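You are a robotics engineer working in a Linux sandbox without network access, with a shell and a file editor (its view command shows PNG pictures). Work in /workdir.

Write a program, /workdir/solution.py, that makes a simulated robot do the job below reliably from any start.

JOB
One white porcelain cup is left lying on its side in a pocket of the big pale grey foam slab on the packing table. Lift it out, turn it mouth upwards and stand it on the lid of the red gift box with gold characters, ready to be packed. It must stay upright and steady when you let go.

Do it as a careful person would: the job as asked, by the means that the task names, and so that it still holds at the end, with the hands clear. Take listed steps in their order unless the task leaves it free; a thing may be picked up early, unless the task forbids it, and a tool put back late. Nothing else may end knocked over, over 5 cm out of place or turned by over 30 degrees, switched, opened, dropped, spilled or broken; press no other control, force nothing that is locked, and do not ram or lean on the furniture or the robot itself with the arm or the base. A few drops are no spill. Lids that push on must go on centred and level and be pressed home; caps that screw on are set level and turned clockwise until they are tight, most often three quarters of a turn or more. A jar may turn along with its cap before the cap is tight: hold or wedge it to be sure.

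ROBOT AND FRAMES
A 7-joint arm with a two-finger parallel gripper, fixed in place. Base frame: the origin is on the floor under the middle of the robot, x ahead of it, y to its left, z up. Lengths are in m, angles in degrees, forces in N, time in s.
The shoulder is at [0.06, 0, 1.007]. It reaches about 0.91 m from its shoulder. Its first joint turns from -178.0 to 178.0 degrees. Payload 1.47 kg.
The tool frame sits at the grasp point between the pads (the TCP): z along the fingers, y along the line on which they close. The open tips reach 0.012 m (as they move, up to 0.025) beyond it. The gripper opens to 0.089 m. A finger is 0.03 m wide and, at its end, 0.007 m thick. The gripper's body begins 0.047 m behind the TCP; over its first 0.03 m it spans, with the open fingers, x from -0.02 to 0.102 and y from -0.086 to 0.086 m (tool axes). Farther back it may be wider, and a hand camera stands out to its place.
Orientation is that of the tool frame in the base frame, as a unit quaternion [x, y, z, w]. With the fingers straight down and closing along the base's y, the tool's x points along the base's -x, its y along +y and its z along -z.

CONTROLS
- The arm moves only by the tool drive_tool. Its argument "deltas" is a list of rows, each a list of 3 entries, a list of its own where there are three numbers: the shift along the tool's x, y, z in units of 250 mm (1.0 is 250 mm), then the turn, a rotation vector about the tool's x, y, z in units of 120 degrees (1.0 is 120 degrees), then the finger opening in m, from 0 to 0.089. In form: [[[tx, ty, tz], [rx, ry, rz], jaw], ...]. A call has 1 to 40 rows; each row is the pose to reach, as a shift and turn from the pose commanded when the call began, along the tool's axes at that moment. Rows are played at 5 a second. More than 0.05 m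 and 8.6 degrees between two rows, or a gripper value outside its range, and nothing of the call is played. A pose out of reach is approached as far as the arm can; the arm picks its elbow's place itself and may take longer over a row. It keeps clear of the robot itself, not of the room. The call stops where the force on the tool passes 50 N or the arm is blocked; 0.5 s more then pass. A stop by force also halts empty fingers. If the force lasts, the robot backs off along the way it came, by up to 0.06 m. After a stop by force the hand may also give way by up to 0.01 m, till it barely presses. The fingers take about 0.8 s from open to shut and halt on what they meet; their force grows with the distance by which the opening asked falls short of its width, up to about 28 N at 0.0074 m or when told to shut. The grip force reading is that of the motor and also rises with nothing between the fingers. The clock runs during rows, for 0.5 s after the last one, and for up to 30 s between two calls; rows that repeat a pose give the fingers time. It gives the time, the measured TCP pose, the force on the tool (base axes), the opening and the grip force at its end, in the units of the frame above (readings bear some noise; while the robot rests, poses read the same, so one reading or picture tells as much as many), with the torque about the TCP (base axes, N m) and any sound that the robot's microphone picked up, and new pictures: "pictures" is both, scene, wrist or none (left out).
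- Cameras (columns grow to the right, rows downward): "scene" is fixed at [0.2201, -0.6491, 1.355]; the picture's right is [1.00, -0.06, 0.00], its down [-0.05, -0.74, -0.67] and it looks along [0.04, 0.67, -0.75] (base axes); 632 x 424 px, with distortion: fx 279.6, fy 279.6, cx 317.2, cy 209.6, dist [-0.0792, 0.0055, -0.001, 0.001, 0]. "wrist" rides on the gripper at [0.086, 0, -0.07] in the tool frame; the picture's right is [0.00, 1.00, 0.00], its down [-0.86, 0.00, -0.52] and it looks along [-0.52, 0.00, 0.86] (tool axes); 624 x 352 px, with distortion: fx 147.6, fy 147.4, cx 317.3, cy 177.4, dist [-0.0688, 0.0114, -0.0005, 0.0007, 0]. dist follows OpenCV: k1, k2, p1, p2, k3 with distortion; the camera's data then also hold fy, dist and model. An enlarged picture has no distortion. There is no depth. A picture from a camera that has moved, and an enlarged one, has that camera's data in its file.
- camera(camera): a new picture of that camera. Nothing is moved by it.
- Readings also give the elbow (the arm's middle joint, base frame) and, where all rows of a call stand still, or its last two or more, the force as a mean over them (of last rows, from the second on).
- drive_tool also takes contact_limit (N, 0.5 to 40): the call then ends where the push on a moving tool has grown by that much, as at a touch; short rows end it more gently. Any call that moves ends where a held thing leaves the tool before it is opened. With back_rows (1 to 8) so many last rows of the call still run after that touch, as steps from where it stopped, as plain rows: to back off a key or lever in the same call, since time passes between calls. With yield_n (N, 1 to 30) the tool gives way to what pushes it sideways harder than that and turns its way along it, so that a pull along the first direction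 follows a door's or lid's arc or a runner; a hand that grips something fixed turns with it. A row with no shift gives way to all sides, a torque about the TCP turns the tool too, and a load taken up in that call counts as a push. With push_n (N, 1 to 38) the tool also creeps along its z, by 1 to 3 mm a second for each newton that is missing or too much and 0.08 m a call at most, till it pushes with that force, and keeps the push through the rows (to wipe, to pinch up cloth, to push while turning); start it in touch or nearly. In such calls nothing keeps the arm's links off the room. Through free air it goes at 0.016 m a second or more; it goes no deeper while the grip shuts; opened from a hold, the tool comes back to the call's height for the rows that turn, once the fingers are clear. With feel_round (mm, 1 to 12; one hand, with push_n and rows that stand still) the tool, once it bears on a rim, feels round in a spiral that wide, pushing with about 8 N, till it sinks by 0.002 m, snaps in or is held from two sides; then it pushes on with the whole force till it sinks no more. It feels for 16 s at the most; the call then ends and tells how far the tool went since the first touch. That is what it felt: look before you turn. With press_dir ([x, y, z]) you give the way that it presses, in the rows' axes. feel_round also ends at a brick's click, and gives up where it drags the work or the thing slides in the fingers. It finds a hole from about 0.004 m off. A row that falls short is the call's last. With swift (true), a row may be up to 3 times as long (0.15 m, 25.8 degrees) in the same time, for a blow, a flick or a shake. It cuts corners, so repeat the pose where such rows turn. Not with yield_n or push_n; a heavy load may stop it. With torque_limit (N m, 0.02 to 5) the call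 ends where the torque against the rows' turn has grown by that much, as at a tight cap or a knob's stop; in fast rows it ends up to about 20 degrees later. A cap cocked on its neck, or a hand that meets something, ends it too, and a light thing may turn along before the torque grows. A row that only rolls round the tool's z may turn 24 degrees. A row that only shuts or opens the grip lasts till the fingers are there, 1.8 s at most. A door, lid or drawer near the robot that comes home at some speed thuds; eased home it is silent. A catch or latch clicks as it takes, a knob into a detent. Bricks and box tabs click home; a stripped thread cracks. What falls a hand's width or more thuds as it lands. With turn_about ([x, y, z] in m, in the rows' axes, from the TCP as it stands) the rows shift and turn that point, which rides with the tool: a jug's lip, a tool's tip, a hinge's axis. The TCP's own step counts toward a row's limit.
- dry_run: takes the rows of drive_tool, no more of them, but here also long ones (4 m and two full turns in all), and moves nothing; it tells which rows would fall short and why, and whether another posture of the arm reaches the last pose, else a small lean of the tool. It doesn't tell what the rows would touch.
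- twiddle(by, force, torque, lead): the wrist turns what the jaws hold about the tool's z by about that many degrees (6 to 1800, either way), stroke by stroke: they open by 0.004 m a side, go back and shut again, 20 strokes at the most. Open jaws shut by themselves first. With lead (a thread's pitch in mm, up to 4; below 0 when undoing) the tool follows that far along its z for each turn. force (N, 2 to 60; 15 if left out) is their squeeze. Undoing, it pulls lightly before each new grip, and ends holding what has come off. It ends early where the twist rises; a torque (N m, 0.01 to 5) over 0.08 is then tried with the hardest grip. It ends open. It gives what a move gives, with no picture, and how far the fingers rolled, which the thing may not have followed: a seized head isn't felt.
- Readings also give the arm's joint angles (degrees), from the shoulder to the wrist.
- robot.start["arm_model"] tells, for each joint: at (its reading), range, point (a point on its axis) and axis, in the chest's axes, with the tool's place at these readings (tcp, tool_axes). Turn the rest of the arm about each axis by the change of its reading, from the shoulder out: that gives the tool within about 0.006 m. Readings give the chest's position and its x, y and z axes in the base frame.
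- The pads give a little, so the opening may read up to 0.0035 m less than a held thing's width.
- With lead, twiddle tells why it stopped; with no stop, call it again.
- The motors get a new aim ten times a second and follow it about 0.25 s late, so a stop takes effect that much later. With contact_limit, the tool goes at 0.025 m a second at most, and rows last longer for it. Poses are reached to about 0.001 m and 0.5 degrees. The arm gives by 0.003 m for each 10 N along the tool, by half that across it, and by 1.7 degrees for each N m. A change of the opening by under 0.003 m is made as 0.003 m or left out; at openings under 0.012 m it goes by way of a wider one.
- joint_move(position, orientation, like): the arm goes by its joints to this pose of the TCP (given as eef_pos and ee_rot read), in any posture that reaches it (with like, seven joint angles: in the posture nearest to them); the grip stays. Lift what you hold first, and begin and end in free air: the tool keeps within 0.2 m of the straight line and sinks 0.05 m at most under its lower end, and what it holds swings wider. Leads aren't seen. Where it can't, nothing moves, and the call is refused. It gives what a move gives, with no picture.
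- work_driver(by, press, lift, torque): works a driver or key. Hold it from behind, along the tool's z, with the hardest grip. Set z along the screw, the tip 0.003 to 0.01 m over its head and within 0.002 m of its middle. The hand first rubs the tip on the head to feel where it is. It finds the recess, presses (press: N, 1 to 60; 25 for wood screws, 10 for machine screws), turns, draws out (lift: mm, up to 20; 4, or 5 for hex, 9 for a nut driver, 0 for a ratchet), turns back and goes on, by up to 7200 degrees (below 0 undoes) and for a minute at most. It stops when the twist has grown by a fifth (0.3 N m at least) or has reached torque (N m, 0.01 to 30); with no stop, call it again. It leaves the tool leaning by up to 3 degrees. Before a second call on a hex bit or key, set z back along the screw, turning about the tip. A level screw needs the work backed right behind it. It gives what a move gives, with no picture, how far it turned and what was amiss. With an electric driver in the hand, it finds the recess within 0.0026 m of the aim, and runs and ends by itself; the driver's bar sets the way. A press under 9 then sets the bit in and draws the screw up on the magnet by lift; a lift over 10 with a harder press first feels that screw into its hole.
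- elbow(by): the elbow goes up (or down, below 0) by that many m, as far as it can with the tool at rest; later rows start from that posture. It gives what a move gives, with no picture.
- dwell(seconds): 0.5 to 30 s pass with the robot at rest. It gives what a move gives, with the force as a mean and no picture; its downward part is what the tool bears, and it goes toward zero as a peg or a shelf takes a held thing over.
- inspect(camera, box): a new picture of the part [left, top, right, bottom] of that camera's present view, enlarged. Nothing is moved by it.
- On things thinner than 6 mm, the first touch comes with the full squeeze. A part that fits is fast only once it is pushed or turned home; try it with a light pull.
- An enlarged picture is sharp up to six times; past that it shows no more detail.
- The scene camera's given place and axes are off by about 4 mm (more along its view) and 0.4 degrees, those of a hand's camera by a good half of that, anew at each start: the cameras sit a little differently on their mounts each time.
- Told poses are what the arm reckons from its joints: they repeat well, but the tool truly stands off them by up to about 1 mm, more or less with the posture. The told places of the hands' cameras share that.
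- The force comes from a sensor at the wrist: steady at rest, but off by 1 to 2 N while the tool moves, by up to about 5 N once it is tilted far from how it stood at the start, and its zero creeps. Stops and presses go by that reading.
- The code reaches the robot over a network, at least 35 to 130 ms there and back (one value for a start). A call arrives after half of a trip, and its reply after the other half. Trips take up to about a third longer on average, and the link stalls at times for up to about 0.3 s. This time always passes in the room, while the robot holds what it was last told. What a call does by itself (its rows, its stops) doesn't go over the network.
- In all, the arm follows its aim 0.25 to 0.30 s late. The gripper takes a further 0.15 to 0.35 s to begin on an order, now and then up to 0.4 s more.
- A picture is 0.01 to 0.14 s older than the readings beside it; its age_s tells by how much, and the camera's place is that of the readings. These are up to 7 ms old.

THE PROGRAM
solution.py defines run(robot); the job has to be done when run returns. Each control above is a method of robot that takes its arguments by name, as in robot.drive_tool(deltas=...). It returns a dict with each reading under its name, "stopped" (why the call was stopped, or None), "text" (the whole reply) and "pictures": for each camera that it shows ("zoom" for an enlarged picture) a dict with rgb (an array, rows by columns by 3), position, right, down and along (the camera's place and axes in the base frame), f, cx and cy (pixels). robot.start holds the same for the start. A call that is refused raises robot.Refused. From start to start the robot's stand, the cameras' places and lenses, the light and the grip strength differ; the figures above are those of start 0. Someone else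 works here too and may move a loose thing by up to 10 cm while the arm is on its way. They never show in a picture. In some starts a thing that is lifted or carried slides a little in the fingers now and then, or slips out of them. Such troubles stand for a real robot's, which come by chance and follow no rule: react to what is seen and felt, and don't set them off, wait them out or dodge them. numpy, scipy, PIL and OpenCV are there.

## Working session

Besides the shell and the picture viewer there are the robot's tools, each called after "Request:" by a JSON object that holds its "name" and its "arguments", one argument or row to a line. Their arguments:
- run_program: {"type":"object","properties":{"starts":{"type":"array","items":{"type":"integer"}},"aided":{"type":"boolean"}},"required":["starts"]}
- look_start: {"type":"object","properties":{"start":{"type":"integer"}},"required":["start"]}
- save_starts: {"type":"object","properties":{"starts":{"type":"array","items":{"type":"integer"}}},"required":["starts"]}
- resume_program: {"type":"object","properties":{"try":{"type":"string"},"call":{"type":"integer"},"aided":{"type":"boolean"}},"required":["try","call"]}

Start 0 reads:
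t: 0.0
eef_pos: [0.4573, -0.182, 1.1234]
ee_rot: [0.0, 1.0, 0.0, -0.001]
wrist_force: [0.0, 0.0, 0.0]
moment: [0.0, 0.0, 0.0]
grip_width: 0.0888
gripper_force: 0.0
joint angles: [-44.1, -7.4, 17.7, 98.9, 2.2, 88.2, 153.4]
elbow: [0.08, 0.0031, 1.304]
chest position: [0.0001, -0.0001, 1.0069]
chest axes: [[1.0, 0.0002, 0.0], [-0.0002, 1.0, 0.0], [0.0, 0.0, 1.0]]
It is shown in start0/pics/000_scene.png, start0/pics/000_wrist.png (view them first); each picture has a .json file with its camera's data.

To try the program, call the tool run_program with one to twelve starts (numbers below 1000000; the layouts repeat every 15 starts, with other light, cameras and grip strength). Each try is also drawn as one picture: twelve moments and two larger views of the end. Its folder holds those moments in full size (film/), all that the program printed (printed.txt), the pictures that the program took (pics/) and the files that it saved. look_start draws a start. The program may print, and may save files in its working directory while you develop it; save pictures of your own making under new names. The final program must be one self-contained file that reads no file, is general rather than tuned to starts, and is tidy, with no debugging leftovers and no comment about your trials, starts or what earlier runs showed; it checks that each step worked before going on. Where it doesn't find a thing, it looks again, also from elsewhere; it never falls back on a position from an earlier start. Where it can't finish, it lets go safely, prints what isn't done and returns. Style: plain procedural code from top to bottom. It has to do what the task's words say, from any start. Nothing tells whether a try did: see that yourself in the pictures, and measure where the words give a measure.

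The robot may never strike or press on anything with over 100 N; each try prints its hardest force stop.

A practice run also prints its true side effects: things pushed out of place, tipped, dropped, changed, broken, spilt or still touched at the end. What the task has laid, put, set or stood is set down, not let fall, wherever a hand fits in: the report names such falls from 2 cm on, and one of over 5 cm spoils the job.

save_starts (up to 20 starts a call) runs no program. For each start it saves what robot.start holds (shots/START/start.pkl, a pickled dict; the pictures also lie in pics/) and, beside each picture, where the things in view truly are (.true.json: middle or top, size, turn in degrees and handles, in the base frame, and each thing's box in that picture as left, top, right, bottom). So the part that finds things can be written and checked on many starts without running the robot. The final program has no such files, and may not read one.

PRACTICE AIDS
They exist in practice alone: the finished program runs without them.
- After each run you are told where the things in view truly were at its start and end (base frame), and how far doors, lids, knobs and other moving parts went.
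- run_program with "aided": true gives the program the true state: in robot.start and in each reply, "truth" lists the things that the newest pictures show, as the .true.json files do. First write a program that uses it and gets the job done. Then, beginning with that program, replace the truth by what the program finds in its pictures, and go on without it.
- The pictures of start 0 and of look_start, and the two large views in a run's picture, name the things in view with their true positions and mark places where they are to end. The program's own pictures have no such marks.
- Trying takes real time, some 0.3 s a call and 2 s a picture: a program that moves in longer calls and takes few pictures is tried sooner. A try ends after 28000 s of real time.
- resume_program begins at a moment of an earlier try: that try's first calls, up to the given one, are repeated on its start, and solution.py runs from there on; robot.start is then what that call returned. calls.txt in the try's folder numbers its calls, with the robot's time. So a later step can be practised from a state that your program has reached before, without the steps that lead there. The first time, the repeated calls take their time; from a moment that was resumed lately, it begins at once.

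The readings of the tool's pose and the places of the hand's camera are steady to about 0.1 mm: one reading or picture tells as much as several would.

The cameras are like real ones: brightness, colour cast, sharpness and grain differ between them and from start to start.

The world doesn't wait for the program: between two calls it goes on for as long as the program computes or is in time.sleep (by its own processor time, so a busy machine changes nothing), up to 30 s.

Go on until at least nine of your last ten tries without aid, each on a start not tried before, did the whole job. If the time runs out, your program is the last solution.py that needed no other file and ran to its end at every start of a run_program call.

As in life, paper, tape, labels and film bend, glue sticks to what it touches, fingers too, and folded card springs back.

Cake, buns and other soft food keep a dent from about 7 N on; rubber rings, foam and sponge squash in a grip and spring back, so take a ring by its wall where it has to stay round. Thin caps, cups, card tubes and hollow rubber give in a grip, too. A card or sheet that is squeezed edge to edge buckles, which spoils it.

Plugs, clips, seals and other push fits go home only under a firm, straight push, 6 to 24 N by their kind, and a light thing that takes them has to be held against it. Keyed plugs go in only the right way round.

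```bash
cd /workdir; ls -laR . | head -50; cat start0/pics/*.json; nproc; free -g; python3 -c "import cv2, scipy, numpy; print(cv2.__version__, scipy.__version__, numpy.__version__)"
```

```text
.:
total 16
drwxr-xr-x  4 agent agent 4096 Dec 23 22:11 .
drwxr-xr-x 22 root  root  4096 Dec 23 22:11 ..
drwxr-xr-x  2 agent agent 4096 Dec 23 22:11 pics
drwxr-xr-x  3 agent agent 4096 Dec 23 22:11 start0

./pics:
total 8
drwxr-xr-x 2 agent agent 4096 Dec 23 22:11 .
drwxr-xr-x 4 agent agent 4096 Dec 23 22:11 ..

./start0:
total 12
drwxr-xr-x 3 agent agent 4096 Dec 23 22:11 .
drwxr-xr-x 4 agent agent 4096 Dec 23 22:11 ..
drwxr-xr-x 2 agent agent 4096 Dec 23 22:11 pics

./start0/pics:
total 624
drwxr-xr-x 2 agent agent   4096 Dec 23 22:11 .
drwxr-xr-x 3 agent agent   4096 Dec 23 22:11 ..
-rw-r--r-- 1 agent agent    274 Jan  1  1970 000_scene.json
-rw-r--r-- 1 agent agent 331348 Jan  1  1970 000_scene.png
-rw-r--r-- 1 agent agent    273 Jan  1  1970 000_wrist.json
-rw-r--r-- 1 agent agent 290800 Jan  1  1970 000_wrist.png
{"position": [0.2201, -0.6491, 1.355], "right": [0.998, -0.0633, 0.0], "down": [-0.0472, -0.7438, -0.6668], "along": [0.0422, 0.6654, -0.7453], "f": 279.6, "cx": 317.2, "cy": 209.6, "fy": 279.6, "dist": [-0.0792, 0.0055, -0.001, 0.001, 0], "model": "radial", "age_s": 0.048}{"position": [0.3722, -0.1823, 1.1939], "right": [-0.0003, 1.0, 0.0011], "down": [0.857, -0.0003, 0.5153], "along": [0.5153, 0.001, -0.857], "f": 147.6, "cx": 317.3, "cy": 177.4, "fy": 147.4, "dist": [-0.0688, 0.0114, -0.0005, 0.0007, 0], "model": "radial", "age_s": 0.019}2
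               total        used        free      shared  buff/cache   available
Mem:               3           0           3           0           0           3
Swap:              0           0           0
4.12.0 1.16.1 2.3.5
```

View /workdir/start0/pics/000_scene.png

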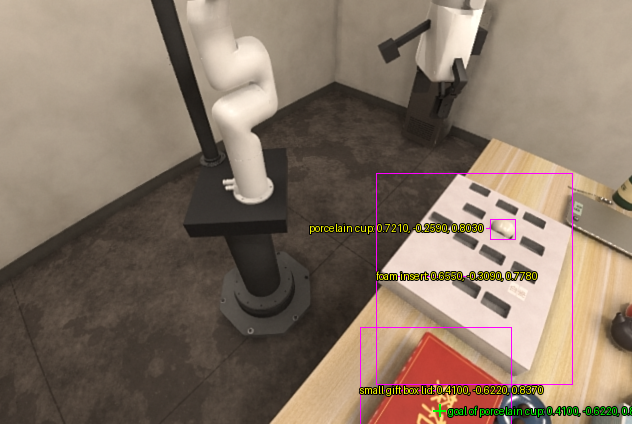

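View /workdir/start0/pics/000_wrist.png

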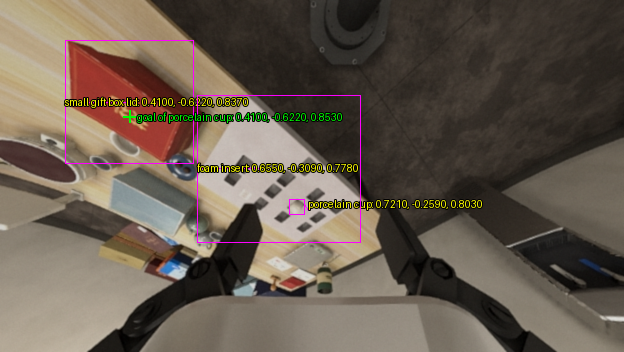

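Request:
{"name": "save_starts", "arguments": {
  "starts": [0,1,2,3,4,5,6,7,8,9,10,11,12,13,14]
}}

```text
shots/0: start.pkl, pics/000_scene.true.json, pics/000_wrist.true.json
shots/1: start.pkl, pics/000_scene.true.json, pics/000_wrist.true.json
shots/2: start.pkl, pics/000_scene.true.json, pics/000_wrist.true.json
shots/3: start.pkl, pics/000_scene.true.json, pics/000_wrist.true.json
shots/4: start.pkl, pics/000_scene.true.json, pics/000_wrist.true.json
shots/5: start.pkl, pics/000_scene.true.json, pics/000_wrist.true.json
shots/6: start.pkl, pics/000_scene.true.json, pics/000_wrist.true.json
shots/7: start.pkl, pics/000_scene.true.json, pics/000_wrist.true.json
shots/8: start.pkl, pics/000_scene.true.json, pics/000_wrist.true.json
shots/9: start.pkl, pics/000_scene.true.json, pics/000_wrist.true.json
shots/10: start.pkl, pics/000_scene.true.json, pics/000_wrist.true.json
shots/11: start.pkl, pics/000_scene.true.json, pics/000_wrist.true.json
shots/12: start.pkl, pics/000_scene.true.json, pics/000_wrist.true.json
shots/13: start.pkl, pics/000_scene.true.json, pics/000_wrist.true.json
shots/14: start.pkl, pics/000_scene.true.json, pics/000_wrist.true.json
```

```bash
cd /workdir; ls shots/0 shots/0/pics; cat shots/0/pics/000_scene.true.json; echo; cat shots/0/pics/000_wrist.true.json; echo; python3 -c "
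import pickle
d=pickle.load(open('shots/0/start.pkl','rb'))
for k,v in d.items():
    if k=='pictures':
        for c,p in v.items(): print(c,{a:(b.shape if a=='rgb' else b) for a,b in p.items()})
    else: print(k,':',v)
"
```

```text
shots/0:
pics
start.pkl

shots/0/pics:
000_scene.json
000_scene.png
000_scene.true.json
000_wrist.json
000_wrist.png
000_wrist.true.json
{"time_s": 0.0, "things": [{"name": "porcelain cup", "centre": [0.721, -0.259, 0.803], "size": [0.056, 0.056, 0.033], "yaw": 115.0, "tilt": 84, "foot_top_z": [0.767, 0.838], "box": [490, 219, 515, 239]}, {"name": "small gift box lid", "centre": [0.41, -0.622, 0.837], "size": [0.2, 0.15, 0.026], "yaw": -135.0, "tilt": 0, "foot_top_z": [0.824, 0.85], "box": [360, 327, 511, 458]}, {"name": "foam insert", "centre": [0.655, -0.309, 0.778], "size": [0.33, 0.44, 0.056], "yaw": -45.0, "tilt": 0, "foot_top_z": [0.75, 0.806], "box": [376, 173, 572, 384]}]}
{"time_s": 0.0, "things": [{"name": "porcelain cup", "centre": [0.721, -0.259, 0.803], "size": [0.056, 0.056, 0.033], "yaw": 115.0, "tilt": 84, "foot_top_z": [0.767, 0.838], "box": [289, 199, 304, 214]}, {"name": "small gift box lid", "centre": [0.41, -0.622, 0.837], "size": [0.2, 0.15, 0.026], "yaw": -135.0, "tilt": 0, "foot_top_z": [0.824, 0.85], "box": [65, 40, 193, 163]}, {"name": "foam insert", "centre": [0.655, -0.309, 0.778], "size": [0.33, 0.44, 0.056], "yaw": -45.0, "tilt": 0, "foot_top_z": [0.75, 0.806], "box": [197, 95, 360, 242]}]}
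stopped : None
text : t: 0.0
eef_pos: [0.4573, -0.182, 1.1234]
ee_rot: [0.0, 1.0, 0.0, -0.001]
wrist_force: [0.0, 0.0, 0.0]
moment: [0.0, 0.0, 0.0]
grip_width: 0.0888
gripper_force: 0.0
joint angles: [-44.1, -7.4, 17.7, 98.9, 2.2, 88.2, 153.4]
elbow: [0.08, 0.0031, 1.304]
chest position: [0.0001, -0.0001, 1.0069]
chest axes: [[1.0, 0.0002, 0.0], [-0.0002, 1.0, 0.0], [0.0, 0.0, 1.0]]
t : 0.0
eef_pos : [0.4573, -0.182, 1.1234]
ee_rot : [0.0, 1.0, 0.0, -0.001]
wrist_force : [0.0, 0.0, 0.0]
moment : [0.0, 0.0, 0.0]
grip_width : 0.0888
gripper_force : 0.0
joint angles : [-44.1, -7.4, 17.7, 98.9, 2.2, 88.2, 153.4]
elbow : [0.08, 0.0031, 1.304]
chest position : [0.0001, -0.0001, 1.0069]
chest axes : [[1.0, 0.0002, 0.0], [-0.0002, 1.0, 0.0], [0.0, 0.0, 1.0]]
scene {'position': array([ 0.2201, -0.6491,  1.355 ]), 'right': array([ 0.998 , -0.0633,  0.    ]), 'down': array([-0.0472, -0.7438, -0.6668]), 'along': array([ 0.0422,  0.6654, -0.7453]), 'f': 279.6, 'cx': 317.2, 'cy': 209.6, 'fy': 279.6, 'dist': array([-0.0792,  0.0055, -0.001 ,  0.001 ,  0.    ]), 'model': 'radial', 'age_s': 0.048, 'rgb': (424, 632, 3)}
wrist {'position': array([ 0.3722, -0.1823,  1.1939]), 'right': array([-3.0e-04,  1.0e+00,  1.1e-03]), 'down': array([ 8.570e-01, -3.000e-04,  5.153e-01]), 'along': array([ 0.5153,  0.001 , -0.857 ]), 'f': 147.6, 'cx': 317.3, 'cy': 177.4, 'fy': 147.4, 'dist': array([-0.0688,  0.0114, -0.0005,  0.0007,  0.    ]), 'model': 'radial', 'age_s': 0.019, 'rgb': (352, 624, 3)}
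arm_model : {'at': [-44.05, -7.37, 17.71, 98.87, 2.25, 88.23, 153.44], 'range': [[-175.0, 175.0], [-116.0, 118.0], [-175.0, 175.0], [-3.0, 181.0], [-175.0, 175.0], [-95.0, 178.0], [-175.0, 175.0]], 'point': [[0.06, 0.0, 0.0], [0.06, 0.0, 0.0], [0.033, 0.0261, 0.2906], [0.0797, 0.0031, 0.297], [0.3895, -0.1483, 0.3634], [0.3895, -0.1483, 0.3634], [0.4574, -0.1822, 0.2663]], 'axis': [[0.0, 0.0, 1.0], [0.6953, 0.7187, 0.0], [-0.0922, 0.0892, 0.9917], [0.4455, 0.8944, -0.039], [0.8941, -0.4468, -0.0322], [0.447, 0.8945, 0.0001], [-0.0011, 0.0007, -1.0]], 'slides': [False, False, False, False, False, False, False], 'tcp': [0.4572, -0.1821, 0.1165], 'tool_axes': [[-1.0, -0.0002, 0.0011], [-0.0002, 1.0, 0.0007], [-0.0011, 0.0007, -1.0]]}
```

```bash
cd /workdir; python3 -c "
import pickle, json, numpy as np, cv2
for s in range(15):
    d=pickle.load(open(f'shots/{s}/start.pkl','rb'))
    print(s, d['eef_pos'], d['ee_rot'], d['joint angles'], d['chest position'], d['pictures']['scene']['position'], d['pictures']['scene']['along'], d['pictures']['scene']['f'], d['pictures']['wrist']['f'], d['pictures']['scene']['rgb'].shape, d['pictures']['wrist']['rgb'].shape)
    T={}
    for c in ('scene','wrist'):
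        for t in json.load(open(f'shots/{s}/pics/000_{c}.true.json'))['things']:
            T.setdefault(t['name'],t)
    for t in T.values(): print('    ',{k:v for k,v in t.items() if k!='box'})
for c in ('scene','wrist'):
  for part in range(3):
    ims=[]
    for s in range(part*6,min(15,part*6+6)):
        d=pickle.load(open(f'shots/{s}/start.pkl','rb'))
        im=d['pictures'][c]['rgb'][:,:,::-1].copy()
        cv2.putText(im,str(s),(5,25),0,1,(0,255,0),2)
        ims.append(im)
    while len(ims)<6: ims.append(np.zeros_like(ims[0]))
    cv2.imwrite(f'pics/m_{c}_{part}.png',np.vstack([np.hstack(ims[:3]),np.hstack(ims[3:])]))
"
```

```text
0 [0.4573, -0.182, 1.1234] [0.0, 1.0, 0.0, -0.001] [-44.1, -7.4, 17.7, 98.9, 2.2, 88.2, 153.4] [0.0001, -0.0001, 1.0069] [ 0.2201 -0.6491  1.355 ] [ 0.0422  0.6654 -0.7453] 279.6 147.6 (424, 632, 3) (352, 624, 3)
     {'name': 'porcelain cup', 'centre': [0.721, -0.259, 0.803], 'size': [0.056, 0.056, 0.033], 'yaw': 115.0, 'tilt': 84, 'foot_top_z': [0.767, 0.838]}
     {'name': 'small gift box lid', 'centre': [0.41, -0.622, 0.837], 'size': [0.2, 0.15, 0.026], 'yaw': -135.0, 'tilt': 0, 'foot_top_z': [0.824, 0.85]}
     {'name': 'foam insert', 'centre': [0.655, -0.309, 0.778], 'size': [0.33, 0.44, 0.056], 'yaw': -45.0, 'tilt': 0, 'foot_top_z': [0.75, 0.806]}
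1 [0.4372, 0.0047, 1.0735] [0.0, 1.0, -0.001, 0.0] [78.8, -43.9, -53.2, 116.7, -33.8, 92.8, -147.0] [-0.0001, -0.0001, 1.007] [ 0.05   -0.6493  1.5149] [ 0.0131  0.5349 -0.8448] 303.3 147.6 (424, 632, 3) (352, 624, 3)
     {'name': 'porcelain cup', 'centre': [0.685, -0.224, 0.803], 'size': [0.056, 0.056, 0.033], 'yaw': 115.0, 'tilt': 84, 'foot_top_z': [0.767, 0.838]}
     {'name': 'small gift box lid', 'centre': [0.375, -0.587, 0.837], 'size': [0.2, 0.15, 0.026], 'yaw': -135.0, 'tilt': 0, 'foot_top_z': [0.824, 0.85]}
     {'name': 'foam insert', 'centre': [0.62, -0.273, 0.778], 'size': [0.33, 0.44, 0.056], 'yaw': -45.0, 'tilt': 0, 'foot_top_z': [0.75, 0.806]}
2 [0.0432, -0.4005, 1.1177] [-0.001, 1.0, 0.001, 0.0] [-91.1, -14.1, -1.2, 106.9, -0.2, 87.3, 87.8] [-0.0, 0.0001, 1.0072] [ 0.2197 -0.6493  1.355 ] [-0.2243  0.5663 -0.7931] 272.0 147.6 (424, 632, 3) (352, 624, 3)
     {'name': 'porcelain cup', 'centre': [0.65, -0.259, 0.803], 'size': [0.056, 0.056, 0.033], 'yaw': 115.0, 'tilt': 84, 'foot_top_z': [0.767, 0.838]}
     {'name': 'small gift box lid', 'centre': [0.34, -0.622, 0.837], 'size': [0.2, 0.15, 0.026], 'yaw': -135.0, 'tilt': 0, 'foot_top_z': [0.824, 0.85]}
3 [0.2146, -0.3117, 1.1237] [0.0, 1.0, 0.0, 0.0] [-63.1, -24.1, -0.3, 114.6, -0.2, 89.5, 116.5] [-0.0001, 0.0001, 1.0068] [ 0.4002 -0.6494  1.515 ] [ 0.198   0.5004 -0.8428] 314.8 147.6 (424, 632, 3) (352, 624, 3)
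     {'name': 'porcelain cup', 'centre': [0.721, -0.259, 0.803], 'size': [0.056, 0.056, 0.033], 'yaw': 115.0, 'tilt': 84, 'foot_top_z': [0.767, 0.838]}
     {'name': 'small gift box lid', 'centre': [0.41, -0.622, 0.837], 'size': [0.2, 0.15, 0.026], 'yaw': -135.0, 'tilt': 0, 'foot_top_z': [0.824, 0.85]}
4 [0.3911, -0.2476, 1.096] [-0.001, 1.0, 0.0, 0.0] [-39.3, -12.4, 2.2, 108.9, 0.5, 83.5, 142.8] [-0.0002, -0.0, 1.0068] [ 0.2201 -0.6493  1.3549] [ 0.1455  0.5628 -0.8137] 291.3 147.6 (424, 632, 3) (352, 624, 3)
     {'name': 'porcelain cup', 'centre': [0.685, -0.224, 0.803], 'size': [0.056, 0.056, 0.033], 'yaw': 115.0, 'tilt': 84, 'foot_top_z': [0.767, 0.838]}
     {'name': 'small gift box lid', 'centre': [0.375, -0.587, 0.837], 'size': [0.2, 0.15, 0.026], 'yaw': -135.0, 'tilt': 0, 'foot_top_z': [0.824, 0.85]}
     {'name': 'foam insert', 'centre': [0.62, -0.273, 0.778], 'size': [0.33, 0.44, 0.056], 'yaw': -45.0, 'tilt': 0, 'foot_top_z': [0.75, 0.806]}
5 [0.2466, -0.416, 1.1115] [-0.001, 1.0, 0.0, -0.001] [-61.4, -3.7, -4.2, 97.3, -0.4, 86.5, 114.3] [-0.0, 0.0001, 1.0069] [ 0.3995 -0.4997  1.3548] [-0.3932  0.2002 -0.8974] 272.0 147.6 (424, 632, 3) (352, 624, 3)
     {'name': 'porcelain cup', 'centre': [0.65, -0.259, 0.803], 'size': [0.056, 0.056, 0.033], 'yaw': 115.0, 'tilt': 84, 'foot_top_z': [0.767, 0.838]}
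     {'name': 'small gift box lid', 'centre': [0.34, -0.622, 0.837], 'size': [0.2, 0.15, 0.026], 'yaw': -135.0, 'tilt': 0, 'foot_top_z': [0.824, 0.85]}
     {'name': 'small gift box', 'centre': [0.34, -0.622, 0.798], 'size': [0.192, 0.142, 0.096], 'yaw': -135.0, 'tilt': 0, 'foot_top_z': [0.75, 0.846]}
6 [0.0641, -0.416, 1.0491] [0.0, 1.0, 0.0, 0.0] [-89.0, -12.3, -0.4, 116.4, -0.1, 75.8, 90.6] [0.0001, -0.0001, 1.007] [ 0.3998 -0.6496  1.5148] [-0.1382  0.3113 -0.9402] 295.5 147.6 (424, 632, 3) (352, 624, 3)
     {'name': 'porcelain cup', 'centre': [0.721, -0.259, 0.803], 'size': [0.056, 0.056, 0.033], 'yaw': 115.0, 'tilt': 84, 'foot_top_z': [0.767, 0.838]}
     {'name': 'small gift box lid', 'centre': [0.41, -0.622, 0.837], 'size': [0.2, 0.15, 0.026], 'yaw': -135.0, 'tilt': 0, 'foot_top_z': [0.824, 0.85]}
7 [0.184, -0.4028, 1.0948] [-0.001, 1.0, 0.0, 0.0] [-70.4, -10.9, -2.2, 107.6, -0.4, 83.3, 107.4] [-0.0002, 0.0, 1.0069] [ 0.22   -0.6494  1.3549] [ 4.000e-04  5.139e-01 -8.579e-01] 297.2 147.6 (424, 632, 3) (352, 624, 3)
     {'name': 'porcelain cup', 'centre': [0.685, -0.224, 0.803], 'size': [0.056, 0.056, 0.033], 'yaw': 115.0, 'tilt': 84, 'foot_top_z': [0.767, 0.838]}
     {'name': 'small gift box lid', 'centre': [0.375, -0.587, 0.837], 'size': [0.2, 0.15, 0.026], 'yaw': -135.0, 'tilt': 0, 'foot_top_z': [0.824, 0.85]}
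     {'name': 'small gift box', 'centre': [0.375, -0.587, 0.798], 'size': [0.192, 0.142, 0.096], 'yaw': -135.0, 'tilt': 0, 'foot_top_z': [0.75, 0.846]}
8 [0.4597, -0.1665, 1.0986] [0.0, 1.0, 0.0, 0.0] [-46.3, -9.3, 21.3, 104.6, 3.4, 84.0, 154.4] [-0.0, -0.0, 1.0069] [ 0.22   -0.6492  1.355 ] [ 0.005   0.6224 -0.7827] 297.7 147.6 (424, 632, 3) (352, 624, 3)
     {'name': 'porcelain cup', 'centre': [0.65, -0.259, 0.803], 'size': [0.056, 0.056, 0.033], 'yaw': 115.0, 'tilt': 84, 'foot_top_z': [0.767, 0.838]}
     {'name': 'small gift box lid', 'centre': [0.34, -0.622, 0.837], 'size': [0.2, 0.15, 0.026], 'yaw': -135.0, 'tilt': 0, 'foot_top_z': [0.824, 0.85]}
     {'name': 'foam insert', 'centre': [0.585, -0.309, 0.778], 'size': [0.33, 0.44, 0.056], 'yaw': -45.0, 'tilt': 0, 'foot_top_z': [0.75, 0.806]}
9 [0.3881, -0.0541, 1.0515] [0.0, 1.0, 0.0, 0.0] [63.2, -52.3, -47.1, 127.1, -35.4, 93.5, -152.7] [-0.0, -0.0001, 1.007] [ 0.2205 -0.4996  1.3549] [ 0.3625  0.3227 -0.8744] 281.6 147.6 (424, 632, 3) (352, 624, 3)
     {'name': 'porcelain cup', 'centre': [0.65, -0.259, 0.803], 'size': [0.056, 0.056, 0.033], 'yaw': 115.0, 'tilt': 84, 'foot_top_z': [0.767, 0.838]}
     {'name': 'small gift box lid', 'centre': [0.34, -0.622, 0.837], 'size': [0.2, 0.15, 0.026], 'yaw': -135.0, 'tilt': 0, 'foot_top_z': [0.824, 0.85]}
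     {'name': 'foam insert', 'centre': [0.585, -0.309, 0.778], 'size': [0.33, 0.44, 0.056], 'yaw': -45.0, 'tilt': 0, 'foot_top_z': [0.75, 0.806]}
10 [0.4086, -0.2173, 1.0778] [0.0, 1.0, 0.0, 0.0] [-41.0, -13.4, 7.9, 112.6, 1.8, 80.6, 146.5] [-0.0, 0.0, 1.007] [ 0.0506 -0.6495  1.515 ] [ 0.4193  0.3851 -0.8221] 365.2 147.6 (424, 632, 3) (352, 624, 3)
     {'name': 'porcelain cup', 'centre': [0.65, -0.259, 0.803], 'size': [0.056, 0.056, 0.033], 'yaw': 115.0, 'tilt': 84, 'foot_top_z': [0.767, 0.838]}
     {'name': 'small gift box lid', 'centre': [0.339, -0.622, 0.837], 'size': [0.2, 0.15, 0.026], 'yaw': -135.0, 'tilt': 0, 'foot_top_z': [0.824, 0.85]}
     {'name': 'foam insert', 'centre': [0.585, -0.309, 0.778], 'size': [0.33, 0.44, 0.056], 'yaw': -45.0, 'tilt': 0, 'foot_top_z': [0.75, 0.806]}
11 [0.3793, -0.0167, 1.1279] [0.0, 1.0, 0.0, 0.0] [75.5, -52.3, -42.0, 114.6, -33.5, 106.3, -143.9] [-0.0, 0.0002, 1.0071] [ 0.0508 -0.4997  1.3551] [ 0.667   0.2305 -0.7086] 306.8 147.6 (424, 632, 3) (352, 624, 3)
     {'name': 'porcelain cup', 'centre': [0.65, -0.259, 0.803], 'size': [0.056, 0.056, 0.033], 'yaw': 115.0, 'tilt': 84, 'foot_top_z': [0.767, 0.838]}
     {'name': 'small gift box lid', 'centre': [0.34, -0.622, 0.837], 'size': [0.2, 0.15, 0.026], 'yaw': -135.0, 'tilt': 0, 'foot_top_z': [0.824, 0.85]}
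12 [0.288, -0.3189, 1.0892] [-0.001, 1.0, 0.0, 0.0] [-53.3, -16.6, -1.0, 114.0, -0.3, 82.7, 125.7] [-0.0002, 0.0001, 1.0069] [ 0.4002 -0.6493  1.3549] [ 0.0893  0.5583 -0.8248] 303.6 147.6 (424, 632, 3) (352, 624, 3)
     {'name': 'porcelain cup', 'centre': [0.65, -0.259, 0.803], 'size': [0.056, 0.056, 0.033], 'yaw': 115.0, 'tilt': 84, 'foot_top_z': [0.767, 0.838]}
     {'name': 'small gift box lid', 'centre': [0.339, -0.622, 0.837], 'size': [0.2, 0.15, 0.026], 'yaw': -135.0, 'tilt': 0, 'foot_top_z': [0.824, 0.85]}
     {'name': 'foam insert', 'centre': [0.585, -0.309, 0.778], 'size': [0.33, 0.44, 0.056], 'yaw': -45.0, 'tilt': 0, 'foot_top_z': [0.75, 0.806]}
     {'name': 'small gift box', 'centre': [0.339, -0.622, 0.798], 'size': [0.192, 0.142, 0.096], 'yaw': -135.0, 'tilt': 0, 'foot_top_z': [0.75, 0.846]}
13 [0.4457, -0.2943, 1.0378] [-0.001, 1.0, 0.0, 0.001] [-34.8, 1.1, -2.6, 104.0, 0.1, 74.9, 142.5] [0.0, -0.0, 1.0068] [ 0.4002 -0.6496  1.3549] [ 0.1695  0.3479 -0.9221] 292.6 147.6 (424, 632, 3) (352, 624, 3)
     {'name': 'porcelain cup', 'centre': [0.65, -0.259, 0.803], 'size': [0.056, 0.056, 0.033], 'yaw': 115.0, 'tilt': 84, 'foot_top_z': [0.767, 0.838]}
     {'name': 'small gift box lid', 'centre': [0.34, -0.622, 0.837], 'size': [0.2, 0.15, 0.026], 'yaw': -135.0, 'tilt': 0, 'foot_top_z': [0.824, 0.85]}
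     {'name': 'foam insert', 'centre': [0.585, -0.309, 0.778], 'size': [0.33, 0.44, 0.056], 'yaw': -45.0, 'tilt': 0, 'foot_top_z': [0.75, 0.806]}
     {'name': 'small gift box', 'centre': [0.34, -0.622, 0.798], 'size': [0.192, 0.142, 0.096], 'yaw': -135.0, 'tilt': 0, 'foot_top_z': [0.75, 0.846]}
14 [0.2859, -0.3519, 1.1016] [0.0, 1.0, 0.0, 0.0] [-57.7, -11.4, 0.3, 106.9, 0.1, 84.4, 122.6] [-0.0001, -0.0, 1.0071] [ 0.3996 -0.6493  1.355 ] [-0.2884  0.5388 -0.7915] 303.9 147.6 (424, 632, 3) (352, 624, 3)
     {'name': 'porcelain cup', 'centre': [0.65, -0.259, 0.803], 'size': [0.056, 0.056, 0.033], 'yaw': 115.0, 'tilt': 84, 'foot_top_z': [0.767, 0.838]}
     {'name': 'small gift box lid', 'centre': [0.339, -0.622, 0.837], 'size': [0.2, 0.15, 0.026], 'yaw': -135.0, 'tilt': 0, 'foot_top_z': [0.824, 0.85]}
     {'name': 'small gift box', 'centre': [0.339, -0.622, 0.798], 'size': [0.192, 0.142, 0.096], 'yaw': -135.0, 'tilt': 0, 'foot_top_z': [0.75, 0.846]}
     {'name': 'foam insert', 'centre': [0.585, -0.309, 0.778], 'size': [0.33, 0.44, 0.056], 'yaw': -45.0, 'tilt': 0, 'foot_top_z': [0.75, 0.806]}
```

View /workdir/pics/m_scene_0.png

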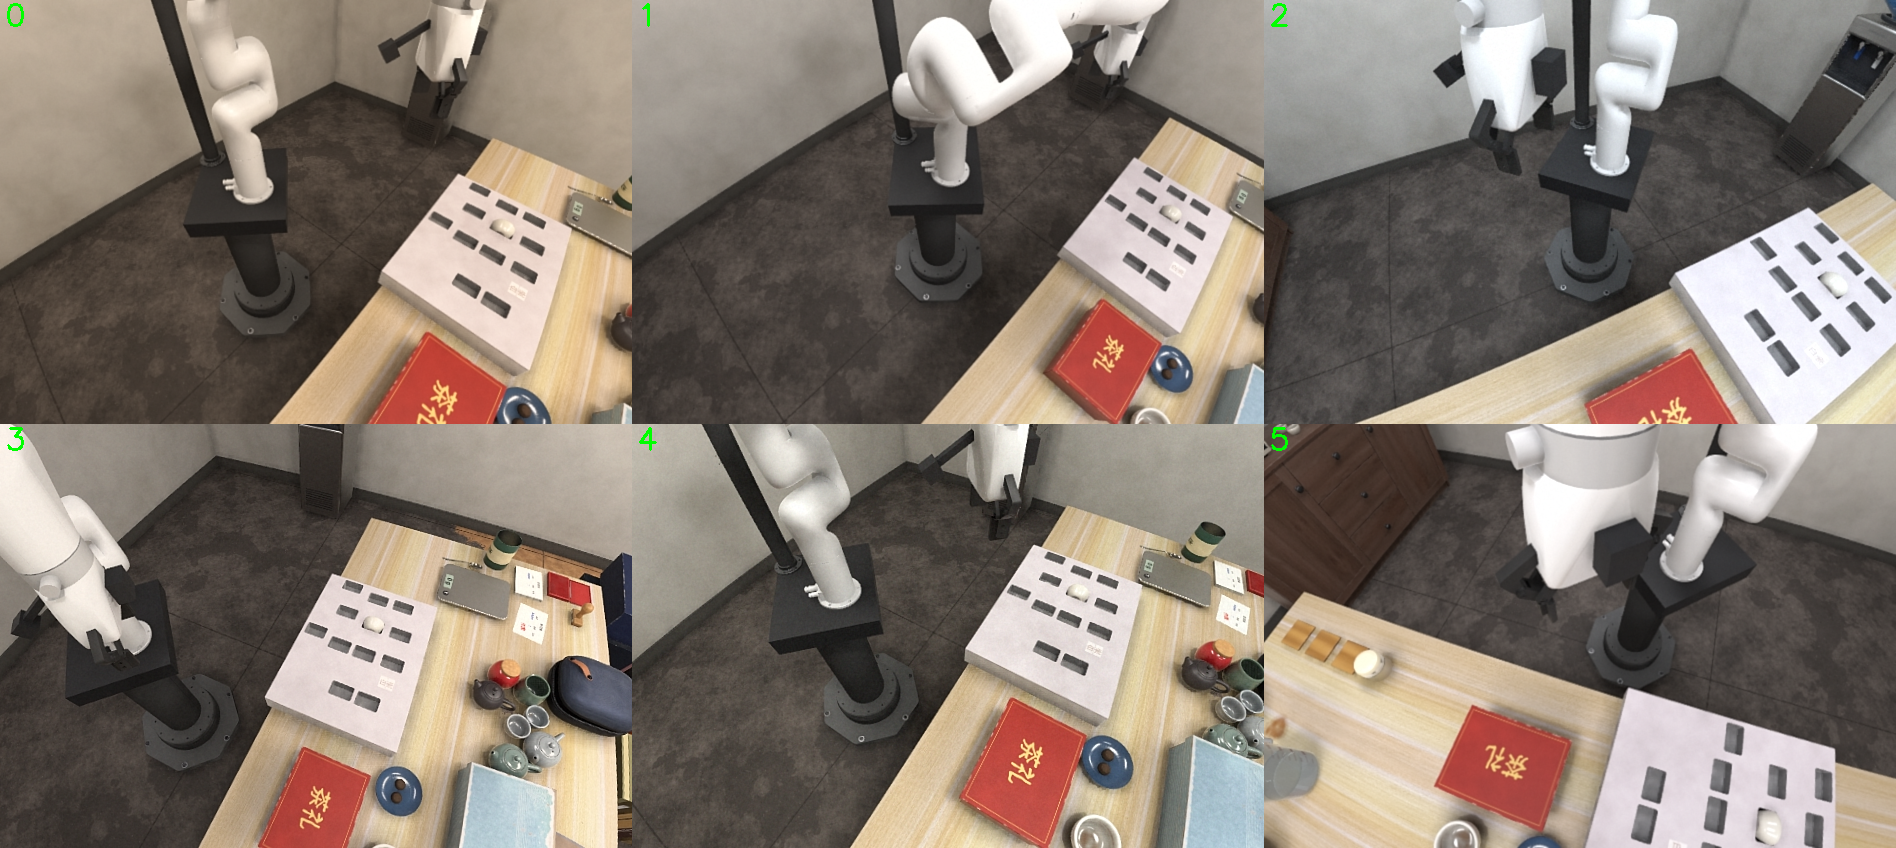

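View /workdir/pics/m_scene_1.png

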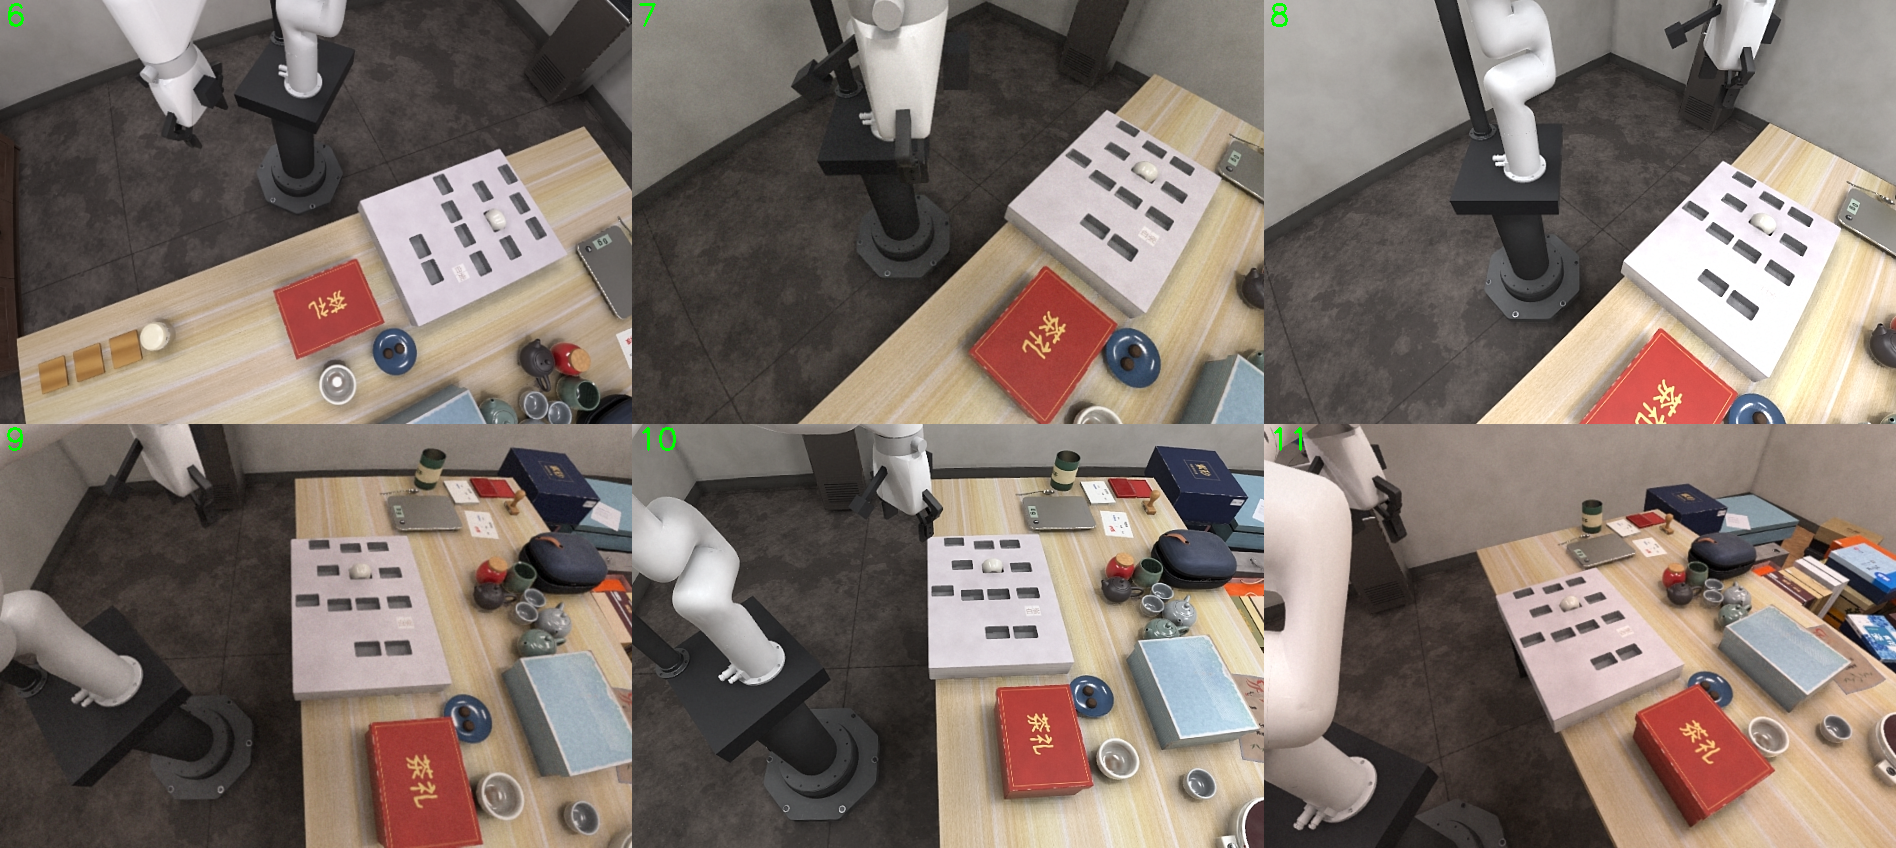

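View /workdir/pics/m_wrist_0.png

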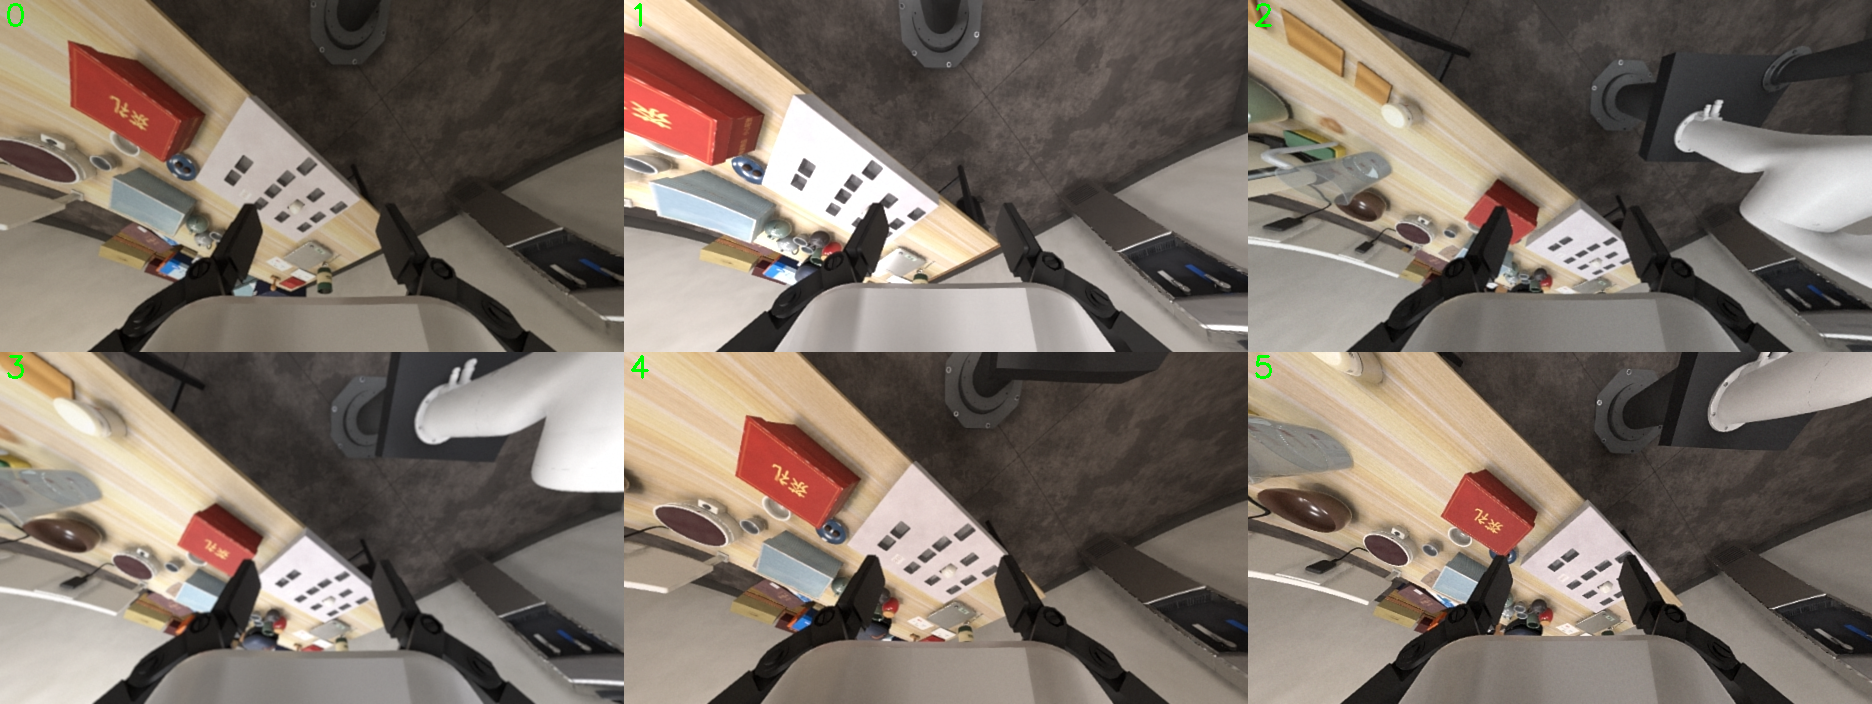

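```bash
cd /workdir; mkdir -p dev; cat > dev/base.py <<'EOF'
import numpy as np, cv2, pickle
from scipy.spatial.transform import Rotation as Rot

def pose(r):
    return np.array(r["eef_pos"], float), Rot.from_quat(r["ee_rot"]).as_matrix()

def frame(z, x):
    z = np.array(z, float); z /= np.linalg.norm(z)
    x = np.array(x, float); x -= z * (x @ z); x /= np.linalg.norm(x)
    return np.column_stack([x, np.cross(z, x), z])

def rows_to(p0, R0, p1, R1, jaw, step=0.04, turn=7.5):
    d = R0.T @ (np.array(p1) - p0)
    w = Rot.from_matrix(R0.T @ R1).as_rotvec(degrees=True)
    n = int(max(1, np.ceil(np.linalg.norm(d) / step), np.ceil(np.linalg.norm(w) / turn)))
    return [[(d * k / n / 0.25).tolist(), (w * k / n / 120).tolist(), jaw] for k in range(1, n + 1)]

def go(robot, r, p, R, jaw=0.089, step=0.04, turn=7.5, **kw):
    p0, R0 = pose(r)
    rows = rows_to(p0, R0, p, R, jaw, step, turn)
    r = robot.drive_tool(deltas=rows[:40], **kw)
    if len(rows) > 40 and not r["stopped"]:
        return go(robot, r, p, R, jaw, step, turn, **kw)
    p1, R1 = pose(r)
    print("go", np.round(p, 3), "err", np.round(p1 - p, 4), round(np.degrees(Rot.from_matrix(R1.T @ R).magnitude()), 1), r["stopped"], "F", r["wrist_force"], "w", r["grip_width"], r["gripper_force"], r["joint angles"])
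    return r

def project(pic, P):
    P = np.atleast_2d(P) - pic["position"]
    z = P @ pic["along"]; x = P @ pic["right"] / z; y = P @ pic["down"] / z
    if pic.get("dist") is not None:
        k1, k2, p1, p2, k3 = pic["dist"]
        r2 = x * x + y * y; g = 1 + k1 * r2 + k2 * r2 ** 2 + k3 * r2 ** 3
        x, y = x * g + 2 * p1 * x * y + p2 * (r2 + 2 * x * x), y * g + p1 * (r2 + 2 * y * y) + 2 * p2 * x * y
    return np.column_stack([pic["cx"] + pic["f"] * x, pic["cy"] + pic.get("fy", pic["f"]) * y])

def zoom(robot, cam, pic, P, half):
    u, v = project(pic, P)[0]
    d = (np.array(P) - pic["position"]) @ pic["along"]
    h = half * pic["f"] / d
    H, W = pic["rgb"].shape[:2]
    box = [int(max(0, u - h)), int(max(0, v - h)), int(min(W, u + h)), int(min(H, v + h))]
    return robot.inspect(camera=cam, box=box)
EOF
cat > dev/e1.py <<'EOF'
def run(robot):
    r = robot.start
    print(r.get("truth"))
    cup = np.array([t for t in r["truth"] if t["name"] == "porcelain cup"][0]["centre"])
    out = []
    a = np.array([1, 1, 0]) / 2 ** .5
    b = np.array([1, -1, 0]) / 2 ** .5
    up = np.array([0, 0, 1.])
    for name, p, R in [
        ("top", cup + up * 0.10 + 0.06 * a, frame(-up, -a)),
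        ("from-a", cup + up * 0.06 - 0.03 * a, frame(-up, -a)),
        ("from-b", cup + up * 0.06 - 0.02 * b, frame(-up, -b)),
        ("from+a", cup + up * 0.06 + 0.03 * a, frame(-up, a)),
    ]:
        r = go(robot, r, p, R, pictures="both")
        z = zoom(robot, "wrist", r["pictures"]["wrist"], cup, 0.055)
        print(z["text"], z["pictures"].keys(), {k: (v if k != "rgb" else v.shape) for k, v in z["pictures"]["zoom"].items()})
        z2 = zoom(robot, "scene", r["pictures"]["scene"], p + up * 0.05, 0.16)
        out.append((name, r["pictures"], z["pictures"]["zoom"], z2["pictures"]["zoom"], pose(r)))
    pickle.dump(out, open("e1.pkl", "wb"))
EOF
cat dev/base.py dev/e1.py > solution.py
```

```text
(no output)
```

Request:
{"name": "run_program", "arguments": {
  "starts": [4],
  "aided": true
}}

```text
start 4: the program ran to its end; ended at 12 s after 12 calls; force stops 0; side effects: none; picture: runs/002_start4/film.png
truly, at the start (base frame, m): porcelain cup middle [0.685, -0.224, 0.803], turned 115.0 degrees; small gift box lid middle [0.375, -0.587, 0.837], turned -135.0 degrees; foam insert middle [0.62, -0.273, 0.778], turned -45.0 degrees
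truly, at the end (base frame, m): porcelain cup middle [0.685, -0.224, 0.803], turned 115.0 degrees; small gift box lid middle [0.375, -0.587, 0.837], turned -135.0 degrees; foam insert middle [0.62, -0.273, 0.778], turned -45.0 degrees; tea scale tare button middle [0.975, -0.176, 0.769], slid to -0.0 (shut 0.0, open 0.002); clay teapot lid middle [0.88, -0.508, 0.807], turned -135.0 degrees; clay teapot middle [0.884, -0.517, 0.777], turned 119.0 degrees; cork stopper middle [0.95, -0.478, 0.816], turned -135.0 degrees; tea caddy middle [0.95, -0.478, 0.782], turned -135.0 degrees; tea scale middle [1.075, -0.198, 0.759], turned -135.0 degrees; pressed tea button middle [0.569, -0.604, 0.761], turned -135.0 degrees; tea dish middle [0.559, -0.615, 0.759], turned -135.0 degrees; pressed tea button middle [0.548, -0.626, 0.761], turned -135.0 degrees
truly, parts that move: tea scale tare button slides from 0 (shut) to 2 (open) mm: -0 at the start, -0 to -0 on the way, -0 at the end
[{'name': 'porcelain cup', 'centre': [0.685, -0.224, 0.803], 'size': [0.056, 0.056, 0.033], 'yaw': 115.0, 'tilt': 84, 'foot_top_z': [0.767, 0.838]}, {'name': 'small gift box lid', 'centre': [0.375, -0.587, 0.837], 'size': [0.2, 0.15, 0.026], 'yaw': -135.0, 'tilt': 0, 'foot_top_z': [0.824, 0.85]}, {'name': 'foam insert', 'centre': [0.62, -0.273, 0.778], 'size': [0.33, 0.44, 0.056], 'yaw': -45.0, 'tilt': 0, 'foot_top_z': [0.75, 0.806]}]
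go [ 0.727 -0.182  0.903] err [-0.0002 -0.0014  0.0009] 0.3 None F [-0.2, 0.2, 0.1] w 0.0887 0.0 [-19.9, 53.3, 10.1, 48.2, -8.2, 79.2, 123.0]
3.29 times; it has an f, cx and cy of its own dict_keys(['zoom']) {'position': array([ 0.6673, -0.2432,  0.9746]), 'right': array([-0.7041,  0.7101,  0.0031]), 'down': array([0.6086, 0.6011, 0.518 ]), 'along': array([ 0.3659,  0.3666, -0.8554]), 'f': 485.8, 'cx': 311.6, 'cy': 384.3, 'age_s': 0.032, 'rgb': (350, 624, 3)}
go [ 0.664 -0.245  0.863] err [ 0.0008  0.0019 -0.0004] 0.3 None F [0.1, 0.0, 0.0] w 0.0887 0.0 [-30.0, 42.4, 12.1, 74.2, -9.2, 64.4, 117.7]
3.61 times; it has an f, cx and cy of its own dict_keys(['zoom']) {'position': array([ 0.605 , -0.3037,  0.9335]), 'right': array([-7.096e-01,  7.048e-01,  1.000e-04]), 'down': array([0.6038, 0.6079, 0.5156]), 'along': array([ 0.3633,  0.3659, -0.8569]), 'f': 532.1, 'cx': 315.2, 'cy': 81.3, 'age_s': 0.029, 'rgb': (350, 624, 3)}
go [ 0.671 -0.21   0.863] err [-0.0014 -0.0033 -0.0002] 0.4 None F [0.2, 0.2, 0.0] w 0.0887 0.0 [22.4, 75.6, -87.6, 72.7, 75.9, 91.7, 174.8]
3.50 times; it has an f, cx and cy of its own dict_keys(['zoom']) {'position': array([ 0.609 , -0.1524,  0.933 ]), 'right': array([0.7081, 0.706 , 0.0075]), 'down': array([ 0.5995, -0.6069,  0.5218]), 'along': array([ 0.373, -0.365, -0.853]), 'f': 517.3, 'cx': 306.1, 'cy': 107.5, 'age_s': 0.045, 'rgb': (350, 624, 3)}
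go [ 0.706 -0.203  0.863] err [-0.035  -0.0076 -0.0005] 89.0 None F [0.1, 0.0, 0.0] w 0.0887 0.0 [21.7, 85.4, -100.5, 72.1, 89.2, 101.1, 175.2]
3.50 times; it has an f, cx and cy of its own dict_keys(['zoom']) {'position': array([ 0.6116, -0.1488,  0.9324]), 'right': array([0.72  , 0.694 , 0.0077]), 'down': array([ 0.5895, -0.6174,  0.521 ]), 'along': array([ 0.3663, -0.3705, -0.8536]), 'f': 516.4, 'cx': 315.1, 'cy': 103.9, 'age_s': 0.045, 'rgb': (350, 624, 3)}
```

```bash
cd /workdir; ls -R runs/002_start4 | head -60; python3 -c "
import pickle, numpy as np, cv2
o=pickle.load(open('runs/002_start4/e1.pkl','rb'))
print([x[3]['rgb'].shape for x in o])
cv2.imwrite('pics/e1a.png',np.vstack([np.hstack([x[1]['wrist']['rgb'][:350],x[2]['rgb'][:350]]) for x in o[:3]])[:,:,::-1])
cv2.imwrite('pics/e1b.png',np.vstack([np.hstack([x[1]['scene']['rgb'],cv2.resize(x[3]['rgb'],(632,424))]) for x in o[:3]])[:,:,::-1])
"
```

```text
runs/002_start4:
calls.txt
e1.pkl
film
film.png
pics
printed.txt
solution.py

runs/002_start4/film:
00_0s.png
01_0s.png
02_3s.png
03_3s.png
04_6s.png
05_6s.png
06_10s.png
07_10s.png
08_12s.png
09_12s.png
10_12s.png
11_12s.png

runs/002_start4/pics:
000_scene.json
000_scene.png
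000_wrist.json
000_wrist.png
001_scene.json
001_scene.png
001_wrist.json
001_wrist.png
002_zoom.json
002_zoom.png
003_zoom.json
003_zoom.png
004_scene.json
004_scene.png
004_wrist.json
004_wrist.png
005_zoom.json
005_zoom.png
006_zoom.json
006_zoom.png
007_scene.json
007_scene.png
007_wrist.json
007_wrist.png
008_zoom.json
008_zoom.png
009_zoom.json
009_zoom.png
010_scene.json
010_scene.png
010_wrist.json
010_wrist.png
011_zoom.json
011_zoom.png
012_zoom.json
012_zoom.png
[(421, 632, 3), (421, 632, 3), (421, 632, 3), (421, 632, 3)]
```

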